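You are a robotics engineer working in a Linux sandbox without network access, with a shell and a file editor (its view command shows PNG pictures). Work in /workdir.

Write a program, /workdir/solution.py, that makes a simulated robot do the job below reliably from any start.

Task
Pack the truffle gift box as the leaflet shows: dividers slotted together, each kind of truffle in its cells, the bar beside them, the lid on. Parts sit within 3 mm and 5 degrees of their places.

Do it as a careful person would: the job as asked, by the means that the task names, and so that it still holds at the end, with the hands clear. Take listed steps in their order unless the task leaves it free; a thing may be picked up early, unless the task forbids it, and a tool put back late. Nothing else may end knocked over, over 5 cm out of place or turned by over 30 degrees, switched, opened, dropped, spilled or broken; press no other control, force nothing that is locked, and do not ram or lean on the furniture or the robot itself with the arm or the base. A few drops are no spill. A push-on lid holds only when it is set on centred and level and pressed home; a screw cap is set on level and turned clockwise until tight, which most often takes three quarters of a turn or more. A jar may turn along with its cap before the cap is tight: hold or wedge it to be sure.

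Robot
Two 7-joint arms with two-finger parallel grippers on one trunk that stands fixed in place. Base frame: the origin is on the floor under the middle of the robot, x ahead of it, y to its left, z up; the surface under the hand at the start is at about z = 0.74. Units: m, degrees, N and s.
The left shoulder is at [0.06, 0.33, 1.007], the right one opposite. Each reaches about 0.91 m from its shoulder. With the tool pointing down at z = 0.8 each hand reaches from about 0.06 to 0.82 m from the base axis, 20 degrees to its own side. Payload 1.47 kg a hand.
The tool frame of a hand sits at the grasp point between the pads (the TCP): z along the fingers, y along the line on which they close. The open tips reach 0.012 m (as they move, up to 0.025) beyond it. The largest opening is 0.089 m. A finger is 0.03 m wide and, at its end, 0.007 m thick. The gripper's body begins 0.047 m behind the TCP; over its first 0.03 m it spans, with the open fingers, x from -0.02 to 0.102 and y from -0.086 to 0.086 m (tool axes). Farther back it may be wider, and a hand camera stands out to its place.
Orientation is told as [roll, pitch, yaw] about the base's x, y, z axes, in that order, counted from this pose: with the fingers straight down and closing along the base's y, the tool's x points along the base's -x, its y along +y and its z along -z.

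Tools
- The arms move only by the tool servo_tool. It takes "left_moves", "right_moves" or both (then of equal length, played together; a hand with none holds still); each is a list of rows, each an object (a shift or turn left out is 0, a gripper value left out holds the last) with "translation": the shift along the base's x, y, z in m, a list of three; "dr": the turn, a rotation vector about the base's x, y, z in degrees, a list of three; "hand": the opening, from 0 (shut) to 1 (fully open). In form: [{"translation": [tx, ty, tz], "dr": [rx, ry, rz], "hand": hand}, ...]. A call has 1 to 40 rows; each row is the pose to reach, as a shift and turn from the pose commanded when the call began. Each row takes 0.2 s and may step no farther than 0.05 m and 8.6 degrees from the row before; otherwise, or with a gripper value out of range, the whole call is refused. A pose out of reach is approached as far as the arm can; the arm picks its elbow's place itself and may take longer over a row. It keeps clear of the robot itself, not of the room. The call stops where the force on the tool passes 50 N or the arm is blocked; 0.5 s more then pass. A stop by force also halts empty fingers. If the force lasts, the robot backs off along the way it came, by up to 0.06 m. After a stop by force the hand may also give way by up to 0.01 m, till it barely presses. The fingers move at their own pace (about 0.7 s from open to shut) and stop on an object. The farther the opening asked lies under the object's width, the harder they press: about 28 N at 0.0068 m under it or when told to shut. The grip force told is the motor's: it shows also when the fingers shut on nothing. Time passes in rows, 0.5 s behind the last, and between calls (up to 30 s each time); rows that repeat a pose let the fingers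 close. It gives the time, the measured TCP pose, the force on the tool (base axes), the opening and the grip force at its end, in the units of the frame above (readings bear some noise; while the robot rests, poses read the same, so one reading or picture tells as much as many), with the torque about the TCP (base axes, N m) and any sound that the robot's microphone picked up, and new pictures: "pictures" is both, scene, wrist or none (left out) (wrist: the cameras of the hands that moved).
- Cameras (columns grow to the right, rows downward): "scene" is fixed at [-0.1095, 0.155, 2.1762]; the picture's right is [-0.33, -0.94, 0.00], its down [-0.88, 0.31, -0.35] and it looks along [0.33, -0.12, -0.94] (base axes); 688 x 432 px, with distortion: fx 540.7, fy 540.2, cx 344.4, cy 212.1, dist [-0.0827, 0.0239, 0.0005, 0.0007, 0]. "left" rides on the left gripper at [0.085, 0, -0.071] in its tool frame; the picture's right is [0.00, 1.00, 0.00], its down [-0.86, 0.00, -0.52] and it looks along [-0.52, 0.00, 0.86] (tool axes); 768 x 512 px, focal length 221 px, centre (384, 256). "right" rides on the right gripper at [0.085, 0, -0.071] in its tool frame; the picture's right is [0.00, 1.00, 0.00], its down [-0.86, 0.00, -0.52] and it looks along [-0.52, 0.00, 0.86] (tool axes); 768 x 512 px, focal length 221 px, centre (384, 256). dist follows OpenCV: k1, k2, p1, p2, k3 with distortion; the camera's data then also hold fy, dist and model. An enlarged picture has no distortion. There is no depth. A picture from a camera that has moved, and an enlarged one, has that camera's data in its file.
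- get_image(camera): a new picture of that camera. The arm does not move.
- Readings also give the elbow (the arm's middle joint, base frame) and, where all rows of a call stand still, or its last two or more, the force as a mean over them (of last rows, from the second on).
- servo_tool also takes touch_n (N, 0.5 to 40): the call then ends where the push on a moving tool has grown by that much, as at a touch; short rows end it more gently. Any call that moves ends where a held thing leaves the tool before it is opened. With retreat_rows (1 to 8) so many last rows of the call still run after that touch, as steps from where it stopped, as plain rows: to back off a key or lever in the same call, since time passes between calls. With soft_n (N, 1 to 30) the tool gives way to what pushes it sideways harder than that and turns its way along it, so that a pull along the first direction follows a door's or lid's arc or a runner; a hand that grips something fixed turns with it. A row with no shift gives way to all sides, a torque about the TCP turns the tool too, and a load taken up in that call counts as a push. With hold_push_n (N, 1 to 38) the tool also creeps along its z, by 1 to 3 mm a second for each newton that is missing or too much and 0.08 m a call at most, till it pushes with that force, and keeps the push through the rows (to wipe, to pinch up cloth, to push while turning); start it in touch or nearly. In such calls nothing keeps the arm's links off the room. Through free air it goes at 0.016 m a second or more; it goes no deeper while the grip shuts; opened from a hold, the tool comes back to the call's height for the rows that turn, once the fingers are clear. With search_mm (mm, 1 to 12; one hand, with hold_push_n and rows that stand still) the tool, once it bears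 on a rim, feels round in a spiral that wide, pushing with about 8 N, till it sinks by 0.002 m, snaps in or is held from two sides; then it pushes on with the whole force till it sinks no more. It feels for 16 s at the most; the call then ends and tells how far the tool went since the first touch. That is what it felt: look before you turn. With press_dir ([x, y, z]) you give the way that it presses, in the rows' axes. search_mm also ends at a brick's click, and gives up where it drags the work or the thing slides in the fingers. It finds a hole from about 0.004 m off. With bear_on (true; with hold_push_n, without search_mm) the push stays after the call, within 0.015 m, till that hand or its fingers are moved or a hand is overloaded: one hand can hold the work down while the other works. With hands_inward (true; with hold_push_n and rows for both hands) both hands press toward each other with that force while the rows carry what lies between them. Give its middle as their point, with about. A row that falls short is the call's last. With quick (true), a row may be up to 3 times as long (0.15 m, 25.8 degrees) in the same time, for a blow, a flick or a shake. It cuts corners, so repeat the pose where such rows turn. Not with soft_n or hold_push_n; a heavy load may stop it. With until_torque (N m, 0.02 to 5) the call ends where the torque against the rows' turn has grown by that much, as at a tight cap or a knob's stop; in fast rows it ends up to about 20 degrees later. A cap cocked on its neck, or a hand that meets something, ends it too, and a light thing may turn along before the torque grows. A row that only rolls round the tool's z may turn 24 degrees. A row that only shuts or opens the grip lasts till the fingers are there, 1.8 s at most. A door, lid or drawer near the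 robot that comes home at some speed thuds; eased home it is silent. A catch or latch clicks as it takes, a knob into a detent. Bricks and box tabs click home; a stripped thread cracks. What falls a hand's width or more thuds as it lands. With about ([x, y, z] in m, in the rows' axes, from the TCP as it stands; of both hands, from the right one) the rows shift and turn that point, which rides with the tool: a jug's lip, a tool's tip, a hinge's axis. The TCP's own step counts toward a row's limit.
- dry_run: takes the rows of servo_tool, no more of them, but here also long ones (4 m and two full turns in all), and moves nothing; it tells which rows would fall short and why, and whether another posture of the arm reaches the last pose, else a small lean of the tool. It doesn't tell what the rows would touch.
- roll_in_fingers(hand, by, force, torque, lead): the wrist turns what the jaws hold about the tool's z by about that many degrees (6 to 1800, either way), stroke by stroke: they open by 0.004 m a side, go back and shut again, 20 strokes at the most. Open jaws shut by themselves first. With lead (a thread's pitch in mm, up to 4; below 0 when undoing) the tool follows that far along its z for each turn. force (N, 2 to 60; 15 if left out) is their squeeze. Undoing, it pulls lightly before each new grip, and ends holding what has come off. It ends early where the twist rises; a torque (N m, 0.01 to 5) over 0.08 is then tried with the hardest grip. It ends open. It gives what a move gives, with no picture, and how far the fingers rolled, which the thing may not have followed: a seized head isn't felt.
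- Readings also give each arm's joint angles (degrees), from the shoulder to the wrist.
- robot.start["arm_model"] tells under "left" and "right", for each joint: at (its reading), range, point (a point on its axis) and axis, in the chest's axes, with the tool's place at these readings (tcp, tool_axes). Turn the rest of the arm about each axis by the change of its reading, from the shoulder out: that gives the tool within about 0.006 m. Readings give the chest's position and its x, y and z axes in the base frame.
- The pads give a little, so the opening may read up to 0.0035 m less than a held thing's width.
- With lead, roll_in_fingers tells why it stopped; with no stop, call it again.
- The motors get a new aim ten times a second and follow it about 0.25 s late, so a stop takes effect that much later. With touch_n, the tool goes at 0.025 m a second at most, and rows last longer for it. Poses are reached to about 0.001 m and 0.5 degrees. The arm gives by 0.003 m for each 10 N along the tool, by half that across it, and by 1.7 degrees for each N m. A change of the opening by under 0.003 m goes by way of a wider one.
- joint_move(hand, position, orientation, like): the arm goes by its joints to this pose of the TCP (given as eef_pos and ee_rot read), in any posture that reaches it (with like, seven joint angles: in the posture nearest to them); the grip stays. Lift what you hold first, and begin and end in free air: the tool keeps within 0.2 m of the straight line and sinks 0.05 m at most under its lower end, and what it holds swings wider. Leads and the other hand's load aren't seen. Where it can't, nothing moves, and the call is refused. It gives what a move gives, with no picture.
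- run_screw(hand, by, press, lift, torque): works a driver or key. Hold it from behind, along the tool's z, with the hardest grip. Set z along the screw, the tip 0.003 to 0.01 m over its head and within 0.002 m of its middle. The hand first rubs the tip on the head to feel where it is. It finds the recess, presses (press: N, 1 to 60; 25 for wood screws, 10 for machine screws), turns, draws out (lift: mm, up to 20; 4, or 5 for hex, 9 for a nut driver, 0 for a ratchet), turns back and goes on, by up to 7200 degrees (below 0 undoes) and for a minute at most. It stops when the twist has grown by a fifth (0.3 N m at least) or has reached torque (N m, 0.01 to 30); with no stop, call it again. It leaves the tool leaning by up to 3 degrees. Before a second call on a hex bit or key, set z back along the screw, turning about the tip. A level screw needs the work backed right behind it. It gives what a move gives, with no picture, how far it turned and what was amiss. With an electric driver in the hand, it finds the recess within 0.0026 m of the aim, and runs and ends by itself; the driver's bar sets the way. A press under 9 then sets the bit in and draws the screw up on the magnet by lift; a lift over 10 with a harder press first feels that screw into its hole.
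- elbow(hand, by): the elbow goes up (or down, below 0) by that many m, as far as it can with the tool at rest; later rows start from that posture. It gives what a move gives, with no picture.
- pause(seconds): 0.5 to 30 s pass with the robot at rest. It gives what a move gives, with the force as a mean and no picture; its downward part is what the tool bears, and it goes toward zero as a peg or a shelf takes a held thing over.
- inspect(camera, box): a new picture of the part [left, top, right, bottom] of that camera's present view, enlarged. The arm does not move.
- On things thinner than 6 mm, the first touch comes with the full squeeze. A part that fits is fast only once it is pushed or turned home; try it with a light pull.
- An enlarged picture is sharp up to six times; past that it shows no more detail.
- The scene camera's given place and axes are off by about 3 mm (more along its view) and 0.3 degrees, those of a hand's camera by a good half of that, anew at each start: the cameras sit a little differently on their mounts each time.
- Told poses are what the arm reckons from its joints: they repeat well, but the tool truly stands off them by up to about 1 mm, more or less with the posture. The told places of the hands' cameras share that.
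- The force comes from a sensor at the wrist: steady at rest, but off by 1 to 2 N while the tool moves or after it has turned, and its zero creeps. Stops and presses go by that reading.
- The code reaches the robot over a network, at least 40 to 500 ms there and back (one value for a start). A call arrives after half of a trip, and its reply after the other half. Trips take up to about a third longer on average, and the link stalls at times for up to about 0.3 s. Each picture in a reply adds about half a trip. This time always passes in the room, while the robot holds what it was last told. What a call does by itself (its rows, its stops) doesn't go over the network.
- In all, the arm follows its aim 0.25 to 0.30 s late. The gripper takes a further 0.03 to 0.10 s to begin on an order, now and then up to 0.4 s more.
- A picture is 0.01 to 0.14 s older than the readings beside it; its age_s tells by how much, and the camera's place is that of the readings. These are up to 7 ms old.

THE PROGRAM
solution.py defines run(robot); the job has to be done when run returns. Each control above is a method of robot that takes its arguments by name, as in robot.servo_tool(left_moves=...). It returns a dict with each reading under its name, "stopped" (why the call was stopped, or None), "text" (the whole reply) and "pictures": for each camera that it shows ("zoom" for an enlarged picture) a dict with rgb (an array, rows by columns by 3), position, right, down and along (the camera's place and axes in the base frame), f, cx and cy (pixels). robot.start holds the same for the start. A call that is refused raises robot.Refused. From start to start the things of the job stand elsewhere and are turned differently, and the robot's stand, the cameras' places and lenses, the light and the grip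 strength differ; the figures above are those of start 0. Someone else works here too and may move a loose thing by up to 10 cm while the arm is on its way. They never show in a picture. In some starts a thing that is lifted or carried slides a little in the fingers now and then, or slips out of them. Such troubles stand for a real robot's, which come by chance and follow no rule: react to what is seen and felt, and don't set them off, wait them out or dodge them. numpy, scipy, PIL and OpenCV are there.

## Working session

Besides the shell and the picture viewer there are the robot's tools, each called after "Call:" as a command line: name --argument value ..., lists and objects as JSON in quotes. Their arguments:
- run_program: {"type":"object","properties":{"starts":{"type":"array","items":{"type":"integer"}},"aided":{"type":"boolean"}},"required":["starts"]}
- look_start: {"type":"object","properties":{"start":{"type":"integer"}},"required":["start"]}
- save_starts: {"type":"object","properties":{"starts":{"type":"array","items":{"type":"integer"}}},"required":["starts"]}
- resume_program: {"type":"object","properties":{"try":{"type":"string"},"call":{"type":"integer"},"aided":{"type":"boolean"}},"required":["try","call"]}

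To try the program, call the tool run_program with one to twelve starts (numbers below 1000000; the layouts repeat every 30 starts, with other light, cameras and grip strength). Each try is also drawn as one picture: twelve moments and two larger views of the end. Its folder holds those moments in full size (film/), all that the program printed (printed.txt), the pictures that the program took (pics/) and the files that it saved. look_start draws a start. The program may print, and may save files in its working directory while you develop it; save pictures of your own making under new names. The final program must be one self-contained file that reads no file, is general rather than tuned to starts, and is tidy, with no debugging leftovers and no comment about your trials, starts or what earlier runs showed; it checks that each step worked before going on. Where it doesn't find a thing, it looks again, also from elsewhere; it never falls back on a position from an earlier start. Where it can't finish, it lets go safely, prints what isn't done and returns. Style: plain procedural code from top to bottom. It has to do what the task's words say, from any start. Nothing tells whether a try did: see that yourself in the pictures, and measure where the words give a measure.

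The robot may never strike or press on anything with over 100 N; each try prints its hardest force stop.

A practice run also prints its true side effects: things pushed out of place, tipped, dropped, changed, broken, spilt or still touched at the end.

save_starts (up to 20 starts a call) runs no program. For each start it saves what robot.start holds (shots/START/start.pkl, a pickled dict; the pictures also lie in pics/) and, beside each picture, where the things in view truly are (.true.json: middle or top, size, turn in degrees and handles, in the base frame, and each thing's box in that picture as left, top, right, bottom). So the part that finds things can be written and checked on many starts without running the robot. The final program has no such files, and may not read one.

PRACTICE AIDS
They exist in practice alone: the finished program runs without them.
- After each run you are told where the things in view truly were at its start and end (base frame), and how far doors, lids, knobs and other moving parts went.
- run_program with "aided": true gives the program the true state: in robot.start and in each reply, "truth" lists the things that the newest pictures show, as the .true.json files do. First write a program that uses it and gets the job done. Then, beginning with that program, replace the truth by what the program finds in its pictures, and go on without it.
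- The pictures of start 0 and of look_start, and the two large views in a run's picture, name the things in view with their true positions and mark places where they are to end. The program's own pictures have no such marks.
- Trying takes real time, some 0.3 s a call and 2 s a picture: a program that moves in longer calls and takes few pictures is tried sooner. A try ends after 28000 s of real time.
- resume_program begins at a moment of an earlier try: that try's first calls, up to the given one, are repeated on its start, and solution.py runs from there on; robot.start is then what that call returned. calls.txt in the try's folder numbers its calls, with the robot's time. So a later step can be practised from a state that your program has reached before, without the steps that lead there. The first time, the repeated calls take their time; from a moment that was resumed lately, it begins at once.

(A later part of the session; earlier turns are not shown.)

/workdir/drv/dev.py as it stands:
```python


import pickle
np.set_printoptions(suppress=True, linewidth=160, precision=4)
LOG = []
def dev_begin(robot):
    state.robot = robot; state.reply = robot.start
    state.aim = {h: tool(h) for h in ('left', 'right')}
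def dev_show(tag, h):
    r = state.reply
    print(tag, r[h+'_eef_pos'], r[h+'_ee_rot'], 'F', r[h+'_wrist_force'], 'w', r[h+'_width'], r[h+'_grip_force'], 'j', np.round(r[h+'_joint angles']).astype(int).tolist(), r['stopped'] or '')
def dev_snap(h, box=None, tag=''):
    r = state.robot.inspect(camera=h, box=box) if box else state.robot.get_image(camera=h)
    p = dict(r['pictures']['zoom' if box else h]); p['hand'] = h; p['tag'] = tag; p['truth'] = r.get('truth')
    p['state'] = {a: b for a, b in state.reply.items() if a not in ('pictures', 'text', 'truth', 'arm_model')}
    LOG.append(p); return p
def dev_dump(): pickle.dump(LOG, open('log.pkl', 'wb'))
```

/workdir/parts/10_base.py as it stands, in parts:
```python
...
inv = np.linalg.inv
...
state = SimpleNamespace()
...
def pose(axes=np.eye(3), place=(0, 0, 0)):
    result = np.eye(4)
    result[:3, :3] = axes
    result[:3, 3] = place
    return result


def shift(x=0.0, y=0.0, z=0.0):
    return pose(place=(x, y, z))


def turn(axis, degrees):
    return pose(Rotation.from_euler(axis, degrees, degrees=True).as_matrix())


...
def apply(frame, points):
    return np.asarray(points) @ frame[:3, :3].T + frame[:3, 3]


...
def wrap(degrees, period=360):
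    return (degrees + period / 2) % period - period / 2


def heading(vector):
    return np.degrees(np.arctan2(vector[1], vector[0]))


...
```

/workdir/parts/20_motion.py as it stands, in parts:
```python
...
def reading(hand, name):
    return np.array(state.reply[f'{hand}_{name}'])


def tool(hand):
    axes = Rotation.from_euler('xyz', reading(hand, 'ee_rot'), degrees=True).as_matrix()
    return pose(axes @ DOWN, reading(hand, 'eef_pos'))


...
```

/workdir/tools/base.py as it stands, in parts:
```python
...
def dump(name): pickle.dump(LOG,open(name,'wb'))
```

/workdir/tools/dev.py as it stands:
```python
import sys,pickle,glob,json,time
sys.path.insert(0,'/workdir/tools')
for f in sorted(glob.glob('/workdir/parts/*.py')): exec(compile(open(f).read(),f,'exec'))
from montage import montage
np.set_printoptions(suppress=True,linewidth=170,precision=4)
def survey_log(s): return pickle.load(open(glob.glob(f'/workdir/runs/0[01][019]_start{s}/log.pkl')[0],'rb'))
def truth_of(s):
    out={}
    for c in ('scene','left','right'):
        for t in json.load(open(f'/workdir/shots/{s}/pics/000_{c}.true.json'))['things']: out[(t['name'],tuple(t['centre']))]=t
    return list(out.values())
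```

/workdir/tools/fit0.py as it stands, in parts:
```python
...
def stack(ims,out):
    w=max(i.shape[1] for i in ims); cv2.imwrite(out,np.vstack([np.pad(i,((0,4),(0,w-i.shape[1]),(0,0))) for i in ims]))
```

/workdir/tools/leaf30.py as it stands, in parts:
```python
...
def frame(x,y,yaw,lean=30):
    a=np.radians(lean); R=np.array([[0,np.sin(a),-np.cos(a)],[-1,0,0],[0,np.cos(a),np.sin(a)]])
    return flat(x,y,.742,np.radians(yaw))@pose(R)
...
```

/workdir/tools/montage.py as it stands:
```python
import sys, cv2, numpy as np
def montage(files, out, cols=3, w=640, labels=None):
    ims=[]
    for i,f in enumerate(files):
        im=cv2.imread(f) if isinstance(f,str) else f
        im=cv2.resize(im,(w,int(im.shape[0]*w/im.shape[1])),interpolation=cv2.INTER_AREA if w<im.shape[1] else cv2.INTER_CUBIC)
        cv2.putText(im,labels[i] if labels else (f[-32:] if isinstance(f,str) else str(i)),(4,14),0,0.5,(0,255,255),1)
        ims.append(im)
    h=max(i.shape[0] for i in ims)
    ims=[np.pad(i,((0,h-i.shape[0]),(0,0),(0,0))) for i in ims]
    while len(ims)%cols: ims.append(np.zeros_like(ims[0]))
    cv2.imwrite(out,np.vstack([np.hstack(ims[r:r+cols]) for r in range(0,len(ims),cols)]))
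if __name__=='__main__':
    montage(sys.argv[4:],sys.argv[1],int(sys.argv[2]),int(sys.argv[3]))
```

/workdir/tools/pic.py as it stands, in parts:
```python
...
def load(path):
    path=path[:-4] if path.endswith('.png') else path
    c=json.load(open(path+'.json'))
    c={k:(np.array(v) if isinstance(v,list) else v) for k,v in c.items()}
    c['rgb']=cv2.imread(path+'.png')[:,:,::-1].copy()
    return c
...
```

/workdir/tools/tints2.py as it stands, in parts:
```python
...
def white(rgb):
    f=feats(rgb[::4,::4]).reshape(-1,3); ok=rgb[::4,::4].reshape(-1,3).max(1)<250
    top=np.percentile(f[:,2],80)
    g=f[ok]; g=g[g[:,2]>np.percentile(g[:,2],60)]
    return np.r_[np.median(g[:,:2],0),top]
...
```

View /workdir/view/a.png

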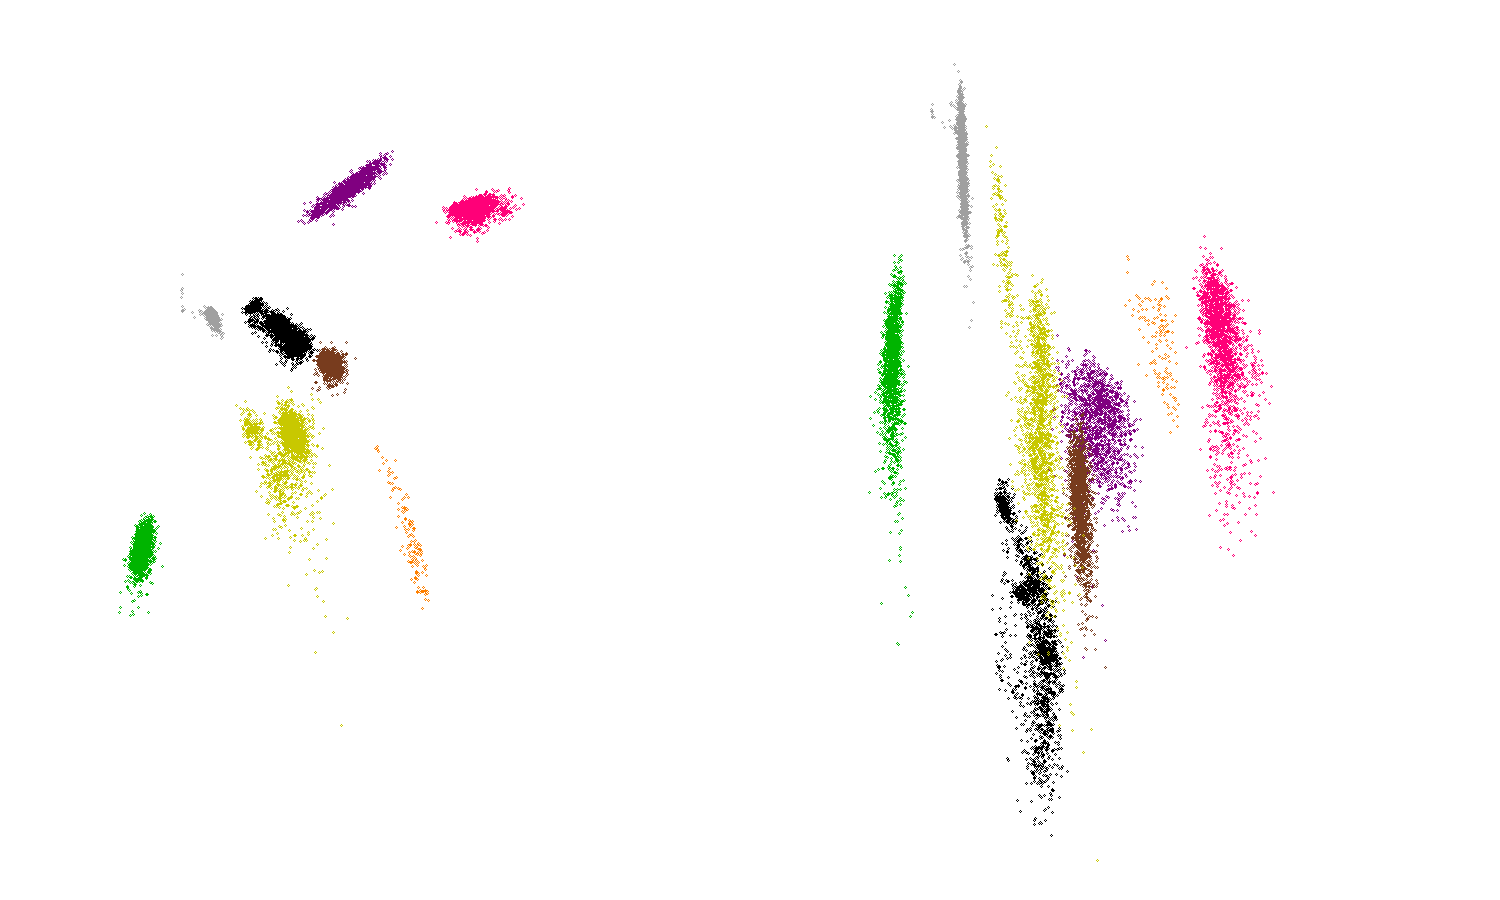

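```bash
cd /workdir && cat > parts/15_parts.py <<'E'


# ---------------------------------------------------------------- the parts

TABLE = 0.74
NEUTRAL, PURPLE, GOLD, ORANGE, CUP, COCOA, COCONUT, PISTACHIO, RASPBERRY, HIDDEN = range(10)
KINDS = {COCOA: 'cocoa', COCONUT: 'coconut', PISTACHIO: 'pistachio', RASPBERRY: 'raspberry'}

# Each colour as log(red/green), log(blue/green) and log brightness against white, then their spreads.
COLOURS = np.array([[0.00, 0.00, -0.30, 0.030, 0.030, 0.70],
                    [0.37, 0.28, -0.90, 0.090, 0.070, 0.50],
                    [0.19, -0.40, -0.70, 0.070, 0.090, 0.50],
                    [0.55, -0.66, -0.55, 0.090, 0.170, 0.50],
                    [0.19, -0.07, -1.50, 0.065, 0.050, 0.35],
                    [0.33, -0.16, -1.10, 0.040, 0.045, 0.35],
                    [0.03, -0.05, -0.05, 0.020, 0.022, 0.30],
                    [-0.14, -0.60, -0.70, 0.060, 0.130, 0.45],
                    [0.68, 0.22, -0.65, 0.090, 0.070, 0.45]], np.float32)

# The box's frame lies on the table under its middle, with x toward the orange strip.
FLOOR = 0.005
WALL_TOP = 0.027
DIVIDER_HEIGHT = 0.020
SHORT_PLACES = [-0.0665, -0.0175, 0.0315, 0.0805]
LONG_PLACES = [0.0245, -0.0245]
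LONG_MIDDLE = -0.0125
BAR_PLACE = 0.1025
COLUMNS = [-0.091, -0.042, 0.007, 0.056]
ROWS = [0.049, 0.0, -0.049]
PATTERN = [[COCOA, COCONUT, PISTACHIO, RASPBERRY],
           [RASPBERRY, COCOA, COCONUT, PISTACHIO],
           [PISTACHIO, RASPBERRY, COCOA, COCONUT]]

# A truffle's frame lies in the middle of its ball, with z from the cup to the top.
BALL = 0.016
CUP_RIM = (0.0167, -0.0035)
CUP_FOOT = (0.013, -0.017)


def block(x, y, z, colour):
    """A cuboid; x and y are ranges in millimetres, or half widths about zero."""
    ranges = [r if isinstance(r, tuple) else (-r, r) for r in (x, y, z)]
    return [end / 1000 for r in ranges for end in sorted(r)] + [colour]


def ring(inner, outer, z, colour, corners=True):
    """Four cuboids round a rectangle."""
    span = outer if corners else inner
    return ([block(span[0], (s * inner[1], s * outer[1]), z, colour) for s in (-1, 1)]
            + [block((s * inner[0], s * outer[0]), span[1], z, colour) for s in (-1, 1)])


BOX = ([block(122.75, 80.9, (0.5, 5), PURPLE), block((93, 112), 60, (4, 5.2), ORANGE)]
       + ring((114, 72), (117, 75), (5, 25.4), GOLD, corners=False)
       + ring((114, 72), (115.2, 73.2), (25.4, 27), GOLD, corners=False)
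       + [block((1000 * x - 7, 1000 * x + 7), (66 * s, 72 * s), (5, 24), HIDDEN)
          for x in SHORT_PLACES for s in (-1, 1)])
LID = (ring((118.2, 76.25), (121.2, 79.25), (0, 37), PURPLE)
       + ring((105.9, 65.9), (121.2, 79.25), (37, 38.5), PURPLE)
       + [block(6, 79.6, (38.3, 38.8), GOLD), block(18, 18, (38.5, 57), HIDDEN)]
       + [block(7, (79 * s, 80 * s), (0, 38), HIDDEN) for s in (-1, 1)])
SHORT = [block(71, 1.5, (0, 20), GOLD)]
LONG = [block(100.5, 1.5, (0, 20), GOLD)]
BAR = [block(60, 9.5, (0, 27), ORANGE)]
RACK_PLATE = [block(60, 95, (0, 5), GOLD)]
RACK_PITCH = 0.033
LEAFLET = [block((0, 150), 212, (0, 303), HIDDEN)]
LEAFLET_LEAN = 30


def thing(name, frame, blocks):
    return SimpleNamespace(name=name, frame=frame, blocks=list(blocks))


def moved_blocks(frame, blocks):
    """The cuboids of a part that sits squarely at this frame in another."""
    result = []
    for b in blocks:
        corners = apply(frame, list(itertools.product(b[0:2], b[2:4], b[4:6])))
        middle, half = corners.mean(0), np.round(abs(frame[:3, :3])) @ np.subtract(b[1:6:2], b[0:6:2]) / 2
        result.append(list(np.column_stack([middle - half, middle + half]).ravel()) + [b[6]])
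    return result


def rack_slot(index):
    return shift(0, (index - 2.5) * RACK_PITCH, FLOOR)


def rack_blocks(indices):
    return RACK_PLATE + [b for i in indices for b in moved_blocks(rack_slot(i), SHORT if i < 4 else LONG)]


def tip_depth(opening):
    """How far the finger tips reach beyond the tool's point."""
    return 0.0249 - 2.5 * (opening - 0.017) ** 2


def gripper_blocks(opening):
    tip, half = 1000 * tip_depth(opening), 500 * opening
    blocks = [block((-24, 30), 52, (-100, -47), HIDDEN), block(38, 50, (-200, -100), HIDDEN),
              block((-56, -30), 18, (-121, -79), HIDDEN), block((71, 108), 17, (-98, -62), HIDDEN),
              block((30, 80), 8, (-125, -85), HIDDEN)]
    for s in (-1, 1):
        blocks += [block(16, (s * half, s * (half + 6.6)), (tip - 9, tip), HIDDEN),
                   block(16, (s * half, s * (half + 13.5)), (tip - 42, tip - 9), HIDDEN),
                   block(14, (s * half, s * (half + 28)), (-47, tip - 42), HIDDEN),
                   block(8, (s * half, s * (53 + 0.76 * half)), (-62, tip - 58), HIDDEN)]
    return blocks
E
cat > parts/30_vision.py <<'E'


# ---------------------------------------------------------------- pictures

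def make_view(hand, picture, hands):
    told = pose(np.column_stack([picture['right'], picture['down'], picture['along']]), picture['position'])
    return SimpleNamespace(hand=hand, rgb=np.asarray(picture['rgb'], np.float32), f=picture['f'], hands=hands,
                           centre=np.array([picture['cx'], picture['cy']]) - 0.5,
                           camera=told @ state.mount[hand], shares=None)


def project(view, points):
    seen = apply(inv(view.camera), points)
    return seen[..., :2] / np.maximum(seen[..., 2:], 1e-3) * view.f + view.centre


def rays(view, pixels):
    flat = (pixels - view.centre) / view.f
    return np.concatenate([flat, np.ones_like(flat[..., :1])], -1) @ view.camera[:3, :3].T


def sample(image, pixels):
    """The image's values at these pixels, zero outside it."""
    flat = np.clip(pixels, -9, 9999).astype(np.float32).reshape(-1, 2)
    padded = np.resize(flat, (len(flat) // 1000 + 1, 1000, 2))
    values = cv2.remap(image, padded, None, cv2.INTER_LINEAR).reshape(-1, *image.shape[2:])
    return values[:len(flat)].reshape(*pixels.shape[:-1], *image.shape[2:])


def cast(things, origin, directions):
    """For each ray, the depth and the colour of the first cuboid that it meets."""
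    depth = np.full(len(directions), np.inf)
    colour = np.full(len(directions), NEUTRAL)
    for item in things:
        start = apply(inv(item.frame), origin)
        along = (directions @ item.frame[:3, :3]).T
        rate = 1 / np.where(abs(along) < 1e-9, 1e-9, along)
        for b in item.blocks:
            low, high = (b[0:6:2] - start)[:, None] * rate, (b[1:6:2] - start)[:, None] * rate
            near, far = np.minimum(low, high).max(0), np.maximum(low, high).min(0)
            first = (near > 0.01) & (near < far) & (near < depth)
            depth[first], colour[first] = near[first], b[6]
    return depth, colour


def open_pixels(view, covers=()):
    """A mask of the pixels that neither a hand nor one of these things takes up."""
    height, width = view.rgb.shape[:2]
    pixels = np.dstack(np.meshgrid(np.arange(2, width, 4), np.arange(2, height, 4))).astype(float)
    depth, _ = cast(view.hands + list(covers), view.camera[:3, 3], rays(view, pixels.reshape(-1, 2)))
    free = np.isinf(depth).reshape(pixels.shape[:2]).astype(np.float32)
    return cv2.resize(cv2.erode(free, np.ones((3, 3))), (width, height))


def tints(rgb):
    level = np.log(np.maximum(rgb, 0) + 8)
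    return np.stack([level[..., 0] - level[..., 1], level[..., 2] - level[..., 1], level.mean(-1)], -1)


def white_of(views):
    """The tint of the bright, unclipped pixels: table, leaflet and wall."""
    rgb = np.vstack([view.rgb[::4, ::4].reshape(-1, 3) for view in views])
    every = tints(rgb)
    unclipped = every[rgb.max(1) < 250]
    bright = unclipped[unclipped[:, 2] > np.percentile(unclipped[:, 2], 60)]
    return np.float32([*np.median(bright[:, :2], 0), np.percentile(every[:, 2], 80)])


def shares(view):
    """For each colour, a picture of how likely each pixel is to show it."""
    if view.shares is None:
        found = tints(cv2.GaussianBlur(view.rgb, (0, 0), 0.8)) - state.white[view.hand]
        likely = np.array([np.exp(-0.5 * (((found - c[:3]) / c[3:]) ** 2).sum(-1)) for c in COLOURS])
        view.shares = likely / (likely.sum(0) + 0.003)
    return view.shares


# ---------------------------------------------------------------- rough search on a plan of the table

PLAN_STEP = 0.003
PLAN = np.dstack(np.meshgrid(np.arange(0.15, 1.0, PLAN_STEP), np.arange(-0.65, 0.85, PLAN_STEP), indexing='ij'))


def marks(weight, height, blocks):
    """Areas of a thing that show one colour (or do not, with a weight below zero) at a height in mm."""
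    return SimpleNamespace(weight=weight, height=height / 1000, blocks=blocks, colour=blocks[0][6])


def leaflet_marks(weight, up, across, half_width, colour):
    lean = np.radians(LEAFLET_LEAN)
    behind = up * np.sin(lean)
    return marks(weight, up * np.cos(lean),
                 [block((behind - 7, behind + 7), (y - half_width, y + half_width), 0, colour) for y in across])


LEAFLET_MARKS = ([leaflet_marks(-1, up, (-153, -51, 51, 153), 28, NEUTRAL) for up in (129, 216)]
                 + [leaflet_marks(1, up, (-205, -102, 0, 102, 205), 5, NEUTRAL) for up in (129, 216)]
                 + [leaflet_marks(1, 46, (-175, -79), 3, PURPLE), leaflet_marks(0.5, 216, (153,), 25, PURPLE),
                    leaflet_marks(1, 46, (-192, -50, 90), 8, NEUTRAL)])
BOX_MARKS = [marks(-1, 10, [block(110, 68, 0, NEUTRAL)]), marks(1, 10, [block((94, 111), 58, 0, ORANGE)]),
             marks(1, 22, ring((113, 71), (117, 75), 0, GOLD)),
             marks(1, 10, ring((128, 86), (140, 98), 0, NEUTRAL))]
LID_MARKS = [marks(2, 36, ring((107, 67), (120, 78), 0, PURPLE)), marks(-1, 30, [block(90, 50, 0, PURPLE)]),
             marks(1, 39, [block(5, 75, 0, GOLD)]), marks(-1, 20, ring((132, 90), (145, 103), 0, PURPLE))]
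BAR_MARKS = [marks(1, 22, [block(58, 8, 0, ORANGE)]), marks(-1, 15, ring((65, 16), (80, 30), 0, ORANGE))]


def rack_marks(indices):
    ends = [[b[0], b[1], b[2] - 0.002, b[3] + 0.002, 0, 0, GOLD] for b in rack_blocks(indices)[1:]]
    outside = [[s * 0.064, s * b[1], *b[2:]] for b in ends for s in (-1, 1)]
    return [marks(1, 10, [block(58, 92, 0, GOLD)]), marks(1, 15, outside),
            marks(-1, 10, [block(60, (100 * s, 115 * s), 0, GOLD) for s in (-1, 1)]
                  + [block((80 * s, 100 * s), (-90, 20), 0, GOLD) for s in (-1, 1)])]


def plan_of(views, masks, images, height):
    """The mean of the views' images over the plan's grid at one height; zero where none sees it."""
    points = np.dstack([PLAN, np.full(PLAN.shape[:2], TABLE + height)])
    total, count = 0, 1e-3
    for view, mask, image in zip(views, masks, images):
        both = sample(np.dstack([image * mask, mask]), project(view, points))
        total, count = total + both[..., 0], count + both[..., 1]
    return total / count


def search(views, pattern, yaws, covers=()):
    """The level pose on the table where the marks agree best with the views, and a score up to 1."""
    masks = [open_pixels(view, covers) for view in views]
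    plans = [plan_of(views, masks, [2 * shares(view)[m.colour] - 1 for view in views], m.height) for m in pattern]
    reach = int(max(np.hypot(*np.abs(b[:4]).reshape(2, 2).max(1)) for m in pattern for b in m.blocks) / PLAN_STEP) + 1
    offsets = np.dstack(np.mgrid[-reach:reach + 1, -reach:reach + 1]) * PLAN_STEP
    best = (-np.inf, None)
    for yaw in yaws:
        x, y = np.moveaxis(offsets @ turn('z', yaw)[:2, :2], -1, 0)
        total = 0
        for m, plan in zip(pattern, plans):
            kernel = sum((x >= min(b[:2])) & (x <= max(b[:2])) & (y >= b[2]) & (y <= b[3]) for b in m.blocks)
            total = total + m.weight * cv2.filter2D(plan, -1, kernel / kernel.sum(), borderType=cv2.BORDER_CONSTANT)
        score = total.max() / sum(abs(m.weight) for m in pattern)
        if score > best[0]:
            best = (score, shift(*PLAN[np.unravel_index(total.argmax(), total.shape)], TABLE) @ turn('z', yaw))
    return best
E
cat > tools/t_search.py <<'E'
exec(open('tools/dev.py').read())
leaf=pickle.load(open('view/leaf.pkl','rb'))
def dev_views(L):
    state.mount={'left':np.eye(4),'right':np.eye(4)}; V=[]
    for p in L:
        state.reply=p['state']
        V.append(make_view(p['hand'],p,[thing('hand',tool(h),gripper_blocks(float(reading(h,'width')))) for h in ('left','right')])); V[-1].p=p
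    state.white={h:white_of([v for v in V[:5] if v.hand==h]) for h in ('left','right')}
    return V
def desc(f): return '%.3f %.3f %4.0f'%(f[0,3],f[1,3],heading(f[:3,0]))
if __name__=='__main__':
  out={}
  for s in (map(int,sys.argv[1:]) if sys.argv[1:] else range(30)):
    t0=time.time(); V=dev_views(survey_log(s)[:5]); T=truth_of(s)
    q,f=search(V,LEAFLET_MARKS,[0]); lf=thing('leaflet',f@turn('y',30),LEAFLET)
    txt='%2d leaf %.2f %s'%(s,q,np.round(f[:2,3]*1000-leaf[s][:2]*10))
    q,f=search(V,BOX_MARKS,range(0,360,4),[lf]); b=[t for t in T if t['name']=='gift box'][0]; box=thing('box',f,BOX)
    txt+=' box %.2f %s %.0f'%(q,np.round((f[:2,3]-b['centre'][:2])*1000),wrap(heading(f[:3,0])-b['yaw']))
    d=[t for t in T if 'divider' in t['name']]; c=np.mean([t['centre'] for t in d],0)
    q,f=search(V,rack_marks(range(6)),range(0,360,4),[lf,box]); rack=f; txt+=' rack %.2f %s %.0f'%(q,np.round((f[:2,3]-c[:2])*1000),wrap(heading(f[:3,0])-d[0]['yaw']))
    q,lid=search(V,LID_MARKS,range(0,180,4),[lf,box]); txt+=' lid %.2f %s'%(q,desc(lid))
    q,bar=search(V,BAR_MARKS,range(0,180,4),[lf,box]); txt+=' bar %.2f %s'%(q,desc(bar))
    out[s]=dict(leaf=lf.frame,box=box.frame,rack=rack,lid=lid,bar=bar)
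    print(txt,'t%.0f'%(time.time()-t0),flush=True)
  pickle.dump(out,open('view/coarse.pkl','wb'))
E
python3 tools/t_search.py
```

```text
 0 leaf 0.79 [-4.  3.] box 0.84 [-2. -2.] 0 rack 0.82 [-1. -2.] -1 lid 0.88 0.366 0.322  100 bar 0.93 0.624 -0.290   60 t7
 1 leaf 0.58 [-14.  17.] box 0.83 [2. 0.] 0 rack 0.86 [-0. -2.] -2 lid 0.95 0.486 0.391   92 bar 0.99 0.768 -0.233  136 t7
 2 leaf 0.73 [-6.  3.] box 0.88 [ 0. -2.] -0 rack 0.86 [-1.  0.] 2 lid 0.85 0.468 0.307   80 bar 0.96 0.747 -0.338   56 t7
 3 leaf 0.76 [-7.  3.] box 0.84 [1. 2.] 1 rack 0.85 [ 4. -1.] 1 lid 0.94 0.366 0.331   96 bar 0.96 0.621 -0.257   36 t7
 4 leaf 0.72 [-8. -1.] box 0.79 [-2.  1.] -2 rack 0.84 [ 1. -3.] 1 lid 0.85 0.387 0.283   88 bar 0.95 0.630 -0.275   20 t7
 5 leaf 0.70 [-3.  2.] box 0.76 [-1.  1.] -1 rack 0.82 [3. 4.] 1 lid 0.92 0.390 0.358   92 bar 0.99 0.693 -0.305  112 t7
 6 leaf 0.69 [1. 5.] box 0.85 [2. 0.] -1 rack 0.85 [4. 0.] 1 lid 0.92 0.435 0.271   88 bar 0.98 0.681 -0.278  112 t7
 7 leaf 0.51 [-11.  10.] box 0.82 [ 0. -1.] -1 rack 0.95 [-0. -3.] 2 lid 0.88 0.534 0.388   96 bar 0.90 0.807 -0.269   32 t8
 8 leaf 0.67 [-5.  5.] box 0.78 [-1.  0.] 1 rack 0.80 [-2. -6.] 1 lid 0.94 0.423 0.475   96 bar 0.98 0.669 -0.122  160 t7
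 9 leaf 0.65 [-2.  5.] box 0.83 [ 2. -1.] -1 rack 0.90 [4. 0.] -1 lid 0.86 0.468 0.325   88 bar 0.99 0.690 -0.332  104 t7
10 leaf 0.79 [-7.  3.] box 0.86 [3. 0.] 1 rack 0.90 [3. 1.] 0 lid 0.95 0.372 0.313   92 bar 0.98 0.645 -0.269    4 t7
11 leaf 0.67 [-1.  2.] box 0.71 [5. 1.] -2 rack 0.84 [2. 0.] -1 lid 0.91 0.393 0.469   72 bar 0.98 0.603 -0.167   28 t7
12 leaf 0.74 [-7.  3.] box 0.80 [-1. -1.] 2 rack 0.90 [-0. -0.] 2 lid 0.93 0.504 0.349   76 bar 0.94 0.702 -0.332  136 t8
13 leaf 0.74 [-3.  7.] box 0.81 [-1.  3.] -1 rack 0.85 [1. 3.] 1 lid 0.92 0.417 0.442   84 bar 0.89 0.717 -0.170   80 t7
14 leaf 0.76 [-4.  2.] box 0.76 [ 1. -1.] -2 rack 0.73 [3. 1.] -1 lid 0.94 0.393 0.346   84 bar 0.99 0.648 -0.230   24 t7
15 leaf 0.76 [-2.  8.] box 0.79 [2. 0.] 2 rack 0.73 [2. 1.] -2 lid 0.94 0.372 0.346   80 bar 0.97 0.633 -0.239   72 t8
16 leaf 0.76 [-0.  4.] box 0.84 [ 2. -1.] 1 rack 0.84 [ 0. -2.] -2 lid 0.90 0.417 0.343   84 bar 0.97 0.657 -0.350  112 t8
17 leaf 0.78 [-7.  1.] box 0.86 [ 3. -3.] -2 rack 0.82 [ 1. -3.] -0 lid 0.92 0.375 0.325   96 bar 0.98 0.618 -0.317  136 t8
18 leaf 0.74 [-5.  5.] box 0.83 [0. 1.] 1 rack 0.90 [-0.  3.] -1 lid 0.93 0.477 0.451   84 bar 0.99 0.603 -0.233   84 t7
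19 leaf 0.59 [-7.  8.] box 0.92 [0. 1.] 0 rack 0.97 [-0. -1.] 0 lid 0.91 0.513 0.349   96 bar 0.95 0.804 -0.176   60 t7
20 leaf 0.75 [-1.  5.] box 0.75 [-1.  0.] -2 rack 0.91 [-1.  0.] 1 lid 0.87 0.480 0.400   84 bar 0.98 0.684 -0.323  100 t7
21 leaf 0.67 [-10.  12.] box 0.83 [-2.  0.] -2 rack 0.93 [-3. -0.] -1 lid 0.91 0.537 0.340  100 bar 0.94 0.756 -0.305   72 t7
22 leaf 0.62 [-5.  9.] box 0.88 [2. 3.] -1 rack 0.95 [3. 0.] 0 lid 0.89 0.534 0.343   88 bar 0.96 0.801 -0.287   56 t7
23 leaf 0.71 [-5.  4.] box 0.80 [ 1. -2.] -1 rack 0.92 [ 2. -1.] 0 lid 0.92 0.372 0.421   88 bar 0.98 0.660 -0.203   92 t7
24 leaf 0.73 [-2.  3.] box 0.88 [ 3. -1.] -1 rack 0.90 [ 5. -3.] 0 lid 0.90 0.438 0.397   96 bar 0.98 0.702 -0.284  132 t8
25 leaf 0.78 [-5.  6.] box 0.87 [1. 0.] 0 rack 0.76 [1. 4.] -1 lid 0.93 0.354 0.325   92 bar 0.94 0.666 -0.308   44 t8
26 leaf 0.78 [-2.  6.] box 0.78 [-2.  3.] 2 rack 0.88 [-1.  1.] -1 lid 0.95 0.420 0.382   96 bar 0.99 0.648 -0.245  136 t8
27 leaf 0.62 [-9.  6.] box 0.81 [2. 4.] -1 rack 0.96 [3. 2.] 1 lid 0.96 0.480 0.439  100 bar 0.99 0.744 -0.230  124 t8
28 leaf 0.75 [-7.  2.] box 0.84 [-2.  2.] -1 rack 0.89 [ 1. -3.] -0 lid 0.93 0.438 0.364   92 bar 0.98 0.687 -0.245  104 t8
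29 leaf 0.76 [-7.  8.] box 0.82 [-2.  1.] 1 rack 0.90 [ 0. -1.] -1 lid 0.94 0.459 0.406   84 bar 0.98 0.726 -0.254  116 t8
```

```bash
cd /workdir && ls && cat build.sh && cat parts/10_base.py parts/15_parts.py
```

```text
__pycache__
build.sh
drv
parts
pics
runs
shots
solution.py
start0
tools
view
#!/bin/bash
# usage: build.sh [driver ...]
cd /workdir; cat parts/*.py > solution.py
for d in "$@"; do cat drv/$d.py >> solution.py; done
python3 -m py_compile solution.py && wc -l solution.py
import itertools
from types import SimpleNamespace

import cv2
import numpy as np
from scipy.spatial.transform import Rotation

inv = np.linalg.inv
norm = np.linalg.norm
state = SimpleNamespace()


class Stuck(Exception):
    """The job cannot go on."""


# ---------------------------------------------------------------- poses

DOWN = np.diag([-1.0, 1.0, -1.0])
UP = np.array([0.0, 0.0, 1.0])


def pose(axes=np.eye(3), place=(0, 0, 0)):
    result = np.eye(4)
    result[:3, :3] = axes
    result[:3, 3] = place
    return result


def shift(x=0.0, y=0.0, z=0.0):
    return pose(place=(x, y, z))


def turn(axis, degrees):
    return pose(Rotation.from_euler(axis, degrees, degrees=True).as_matrix())


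def twist(step):
    return pose(Rotation.from_rotvec(step[3:]).as_matrix(), step[:3])


def apply(frame, points):
    return np.asarray(points) @ frame[:3, :3].T + frame[:3, 3]


def unit(vector):
    return vector / (norm(vector, axis=-1, keepdims=True) + 1e-12)


def wrap(degrees, period=360):
    return (degrees + period / 2) % period - period / 2


def heading(vector):
    return np.degrees(np.arctan2(vector[1], vector[0]))


def tilt_of(axis):
    return np.degrees(np.arccos(np.clip(axis[2], -1, 1)))


def lean_to(axis):
    """The shortest turn that takes the vertical to this axis, as a rotation vector."""
    return unit(np.cross(UP, axis)) * np.radians(tilt_of(axis))


def difference(a, b):
    """Distance in metres and angle in degrees between two poses."""
    angle = Rotation.from_matrix(a[:3, :3].T @ b[:3, :3]).magnitude()
    return norm(a[:3, 3] - b[:3, 3]), np.degrees(angle)


def tool_at(place, yaw, pitch=0.0):
    """A tool pose with the fingers down; a positive pitch raises the camera's side."""
    return shift(*place) @ turn('z', yaw) @ turn('y', pitch) @ pose(DOWN)


# ---------------------------------------------------------------- the parts

TABLE = 0.74
NEUTRAL, PURPLE, GOLD, ORANGE, CUP, COCOA, COCONUT, PISTACHIO, RASPBERRY, HIDDEN = range(10)
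KINDS = {COCOA: 'cocoa', COCONUT: 'coconut', PISTACHIO: 'pistachio', RASPBERRY: 'raspberry'}

# Each colour as log(red/green), log(blue/green) and log brightness against white, then their spreads.
COLOURS = np.array([[0.00, 0.00, -0.30, 0.030, 0.030, 0.70],
                    [0.37, 0.28, -0.90, 0.090, 0.070, 0.50],
                    [0.19, -0.40, -0.70, 0.070, 0.090, 0.50],
                    [0.55, -0.66, -0.55, 0.090, 0.170, 0.50],
                    [0.19, -0.07, -1.50, 0.065, 0.050, 0.35],
                    [0.33, -0.16, -1.10, 0.040, 0.045, 0.35],
                    [0.03, -0.05, -0.05, 0.020, 0.022, 0.30],
                    [-0.14, -0.60, -0.70, 0.060, 0.130, 0.45],
                    [0.68, 0.22, -0.65, 0.090, 0.070, 0.45]], np.float32)

# The box's frame lies on the table under its middle, with x toward the orange strip.
FLOOR = 0.005
WALL_TOP = 0.027
DIVIDER_HEIGHT = 0.020
SHORT_PLACES = [-0.0665, -0.0175, 0.0315, 0.0805]
LONG_PLACES = [0.0245, -0.0245]
LONG_MIDDLE = -0.0125
BAR_PLACE = 0.1025
COLUMNS = [-0.091, -0.042, 0.007, 0.056]
ROWS = [0.049, 0.0, -0.049]
PATTERN = [[COCOA, COCONUT, PISTACHIO, RASPBERRY],
           [RASPBERRY, COCOA, COCONUT, PISTACHIO],
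           [PISTACHIO, RASPBERRY, COCOA, COCONUT]]

# A truffle's frame lies in the middle of its ball, with z from the cup to the top.
BALL = 0.016
CUP_RIM = (0.0167, -0.0035)
CUP_FOOT = (0.013, -0.017)


def block(x, y, z, colour):
    """A cuboid; x and y are ranges in millimetres, or half widths about zero."""
    ranges = [r if isinstance(r, tuple) else (-r, r) for r in (x, y, z)]
    return [end / 1000 for r in ranges for end in sorted(r)] + [colour]


def ring(inner, outer, z, colour, corners=True):
    """Four cuboids round a rectangle."""
    span = outer if corners else inner
    return ([block(span[0], (s * inner[1], s * outer[1]), z, colour) for s in (-1, 1)]
            + [block((s * inner[0], s * outer[0]), span[1], z, colour) for s in (-1, 1)])


BOX = ([block(122.75, 80.9, (0.5, 5), PURPLE), block((93, 112), 60, (4, 5.2), ORANGE)]
       + ring((114, 72), (117, 75), (5, 25.4), GOLD, corners=False)
       + ring((114, 72), (115.2, 73.2), (25.4, 27), GOLD, corners=False)
       + [block((1000 * x - 7, 1000 * x + 7), (66 * s, 72 * s), (5, 24), HIDDEN)
          for x in SHORT_PLACES for s in (-1, 1)])
LID = (ring((118.2, 76.25), (121.2, 79.25), (0, 37), PURPLE)
       + ring((105.9, 65.9), (121.2, 79.25), (37, 38.5), PURPLE)
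       + [block(6, 79.6, (38.3, 38.8), GOLD), block(18, 18, (38.5, 57), HIDDEN)]
       + [block(7, (79 * s, 80 * s), (0, 38), HIDDEN) for s in (-1, 1)])
SHORT = [block(71, 1.5, (0, 20), GOLD)]
LONG = [block(100.5, 1.5, (0, 20), GOLD)]
BAR = [block(60, 9.5, (0, 27), ORANGE)]
RACK_PLATE = [block(60, 95, (0, 5), GOLD)]
RACK_PITCH = 0.033
LEAFLET = [block((0, 150), 212, (0, 303), HIDDEN)]
LEAFLET_LEAN = 30


def thing(name, frame, blocks):
    return SimpleNamespace(name=name, frame=frame, blocks=list(blocks))


def moved_blocks(frame, blocks):
    """The cuboids of a part that sits squarely at this frame in another."""
    result = []
    for b in blocks:
        corners = apply(frame, list(itertools.product(b[0:2], b[2:4], b[4:6])))
        middle, half = corners.mean(0), np.round(abs(frame[:3, :3])) @ np.subtract(b[1:6:2], b[0:6:2]) / 2
        result.append(list(np.column_stack([middle - half, middle + half]).ravel()) + [b[6]])
    return result


def rack_slot(index):
    return shift(0, (index - 2.5) * RACK_PITCH, FLOOR)


def rack_blocks(indices):
    return RACK_PLATE + [b for i in indices for b in moved_blocks(rack_slot(i), SHORT if i < 4 else LONG)]


def tip_depth(opening):
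    """How far the finger tips reach beyond the tool's point."""
    return 0.0249 - 2.5 * (opening - 0.017) ** 2


def gripper_blocks(opening):
    tip, half = 1000 * tip_depth(opening), 500 * opening
    blocks = [block((-24, 30), 52, (-100, -47), HIDDEN), block(38, 50, (-200, -100), HIDDEN),
              block((-56, -30), 18, (-121, -79), HIDDEN), block((71, 108), 17, (-98, -62), HIDDEN),
              block((30, 80), 8, (-125, -85), HIDDEN)]
    for s in (-1, 1):
        blocks += [block(16, (s * half, s * (half + 6.6)), (tip - 9, tip), HIDDEN),
                   block(16, (s * half, s * (half + 13.5)), (tip - 42, tip - 9), HIDDEN),
                   block(14, (s * half, s * (half + 28)), (-47, tip - 42), HIDDEN),
                   block(8, (s * half, s * (53 + 0.76 * half)), (-62, tip - 58), HIDDEN)]
    return blocks
```

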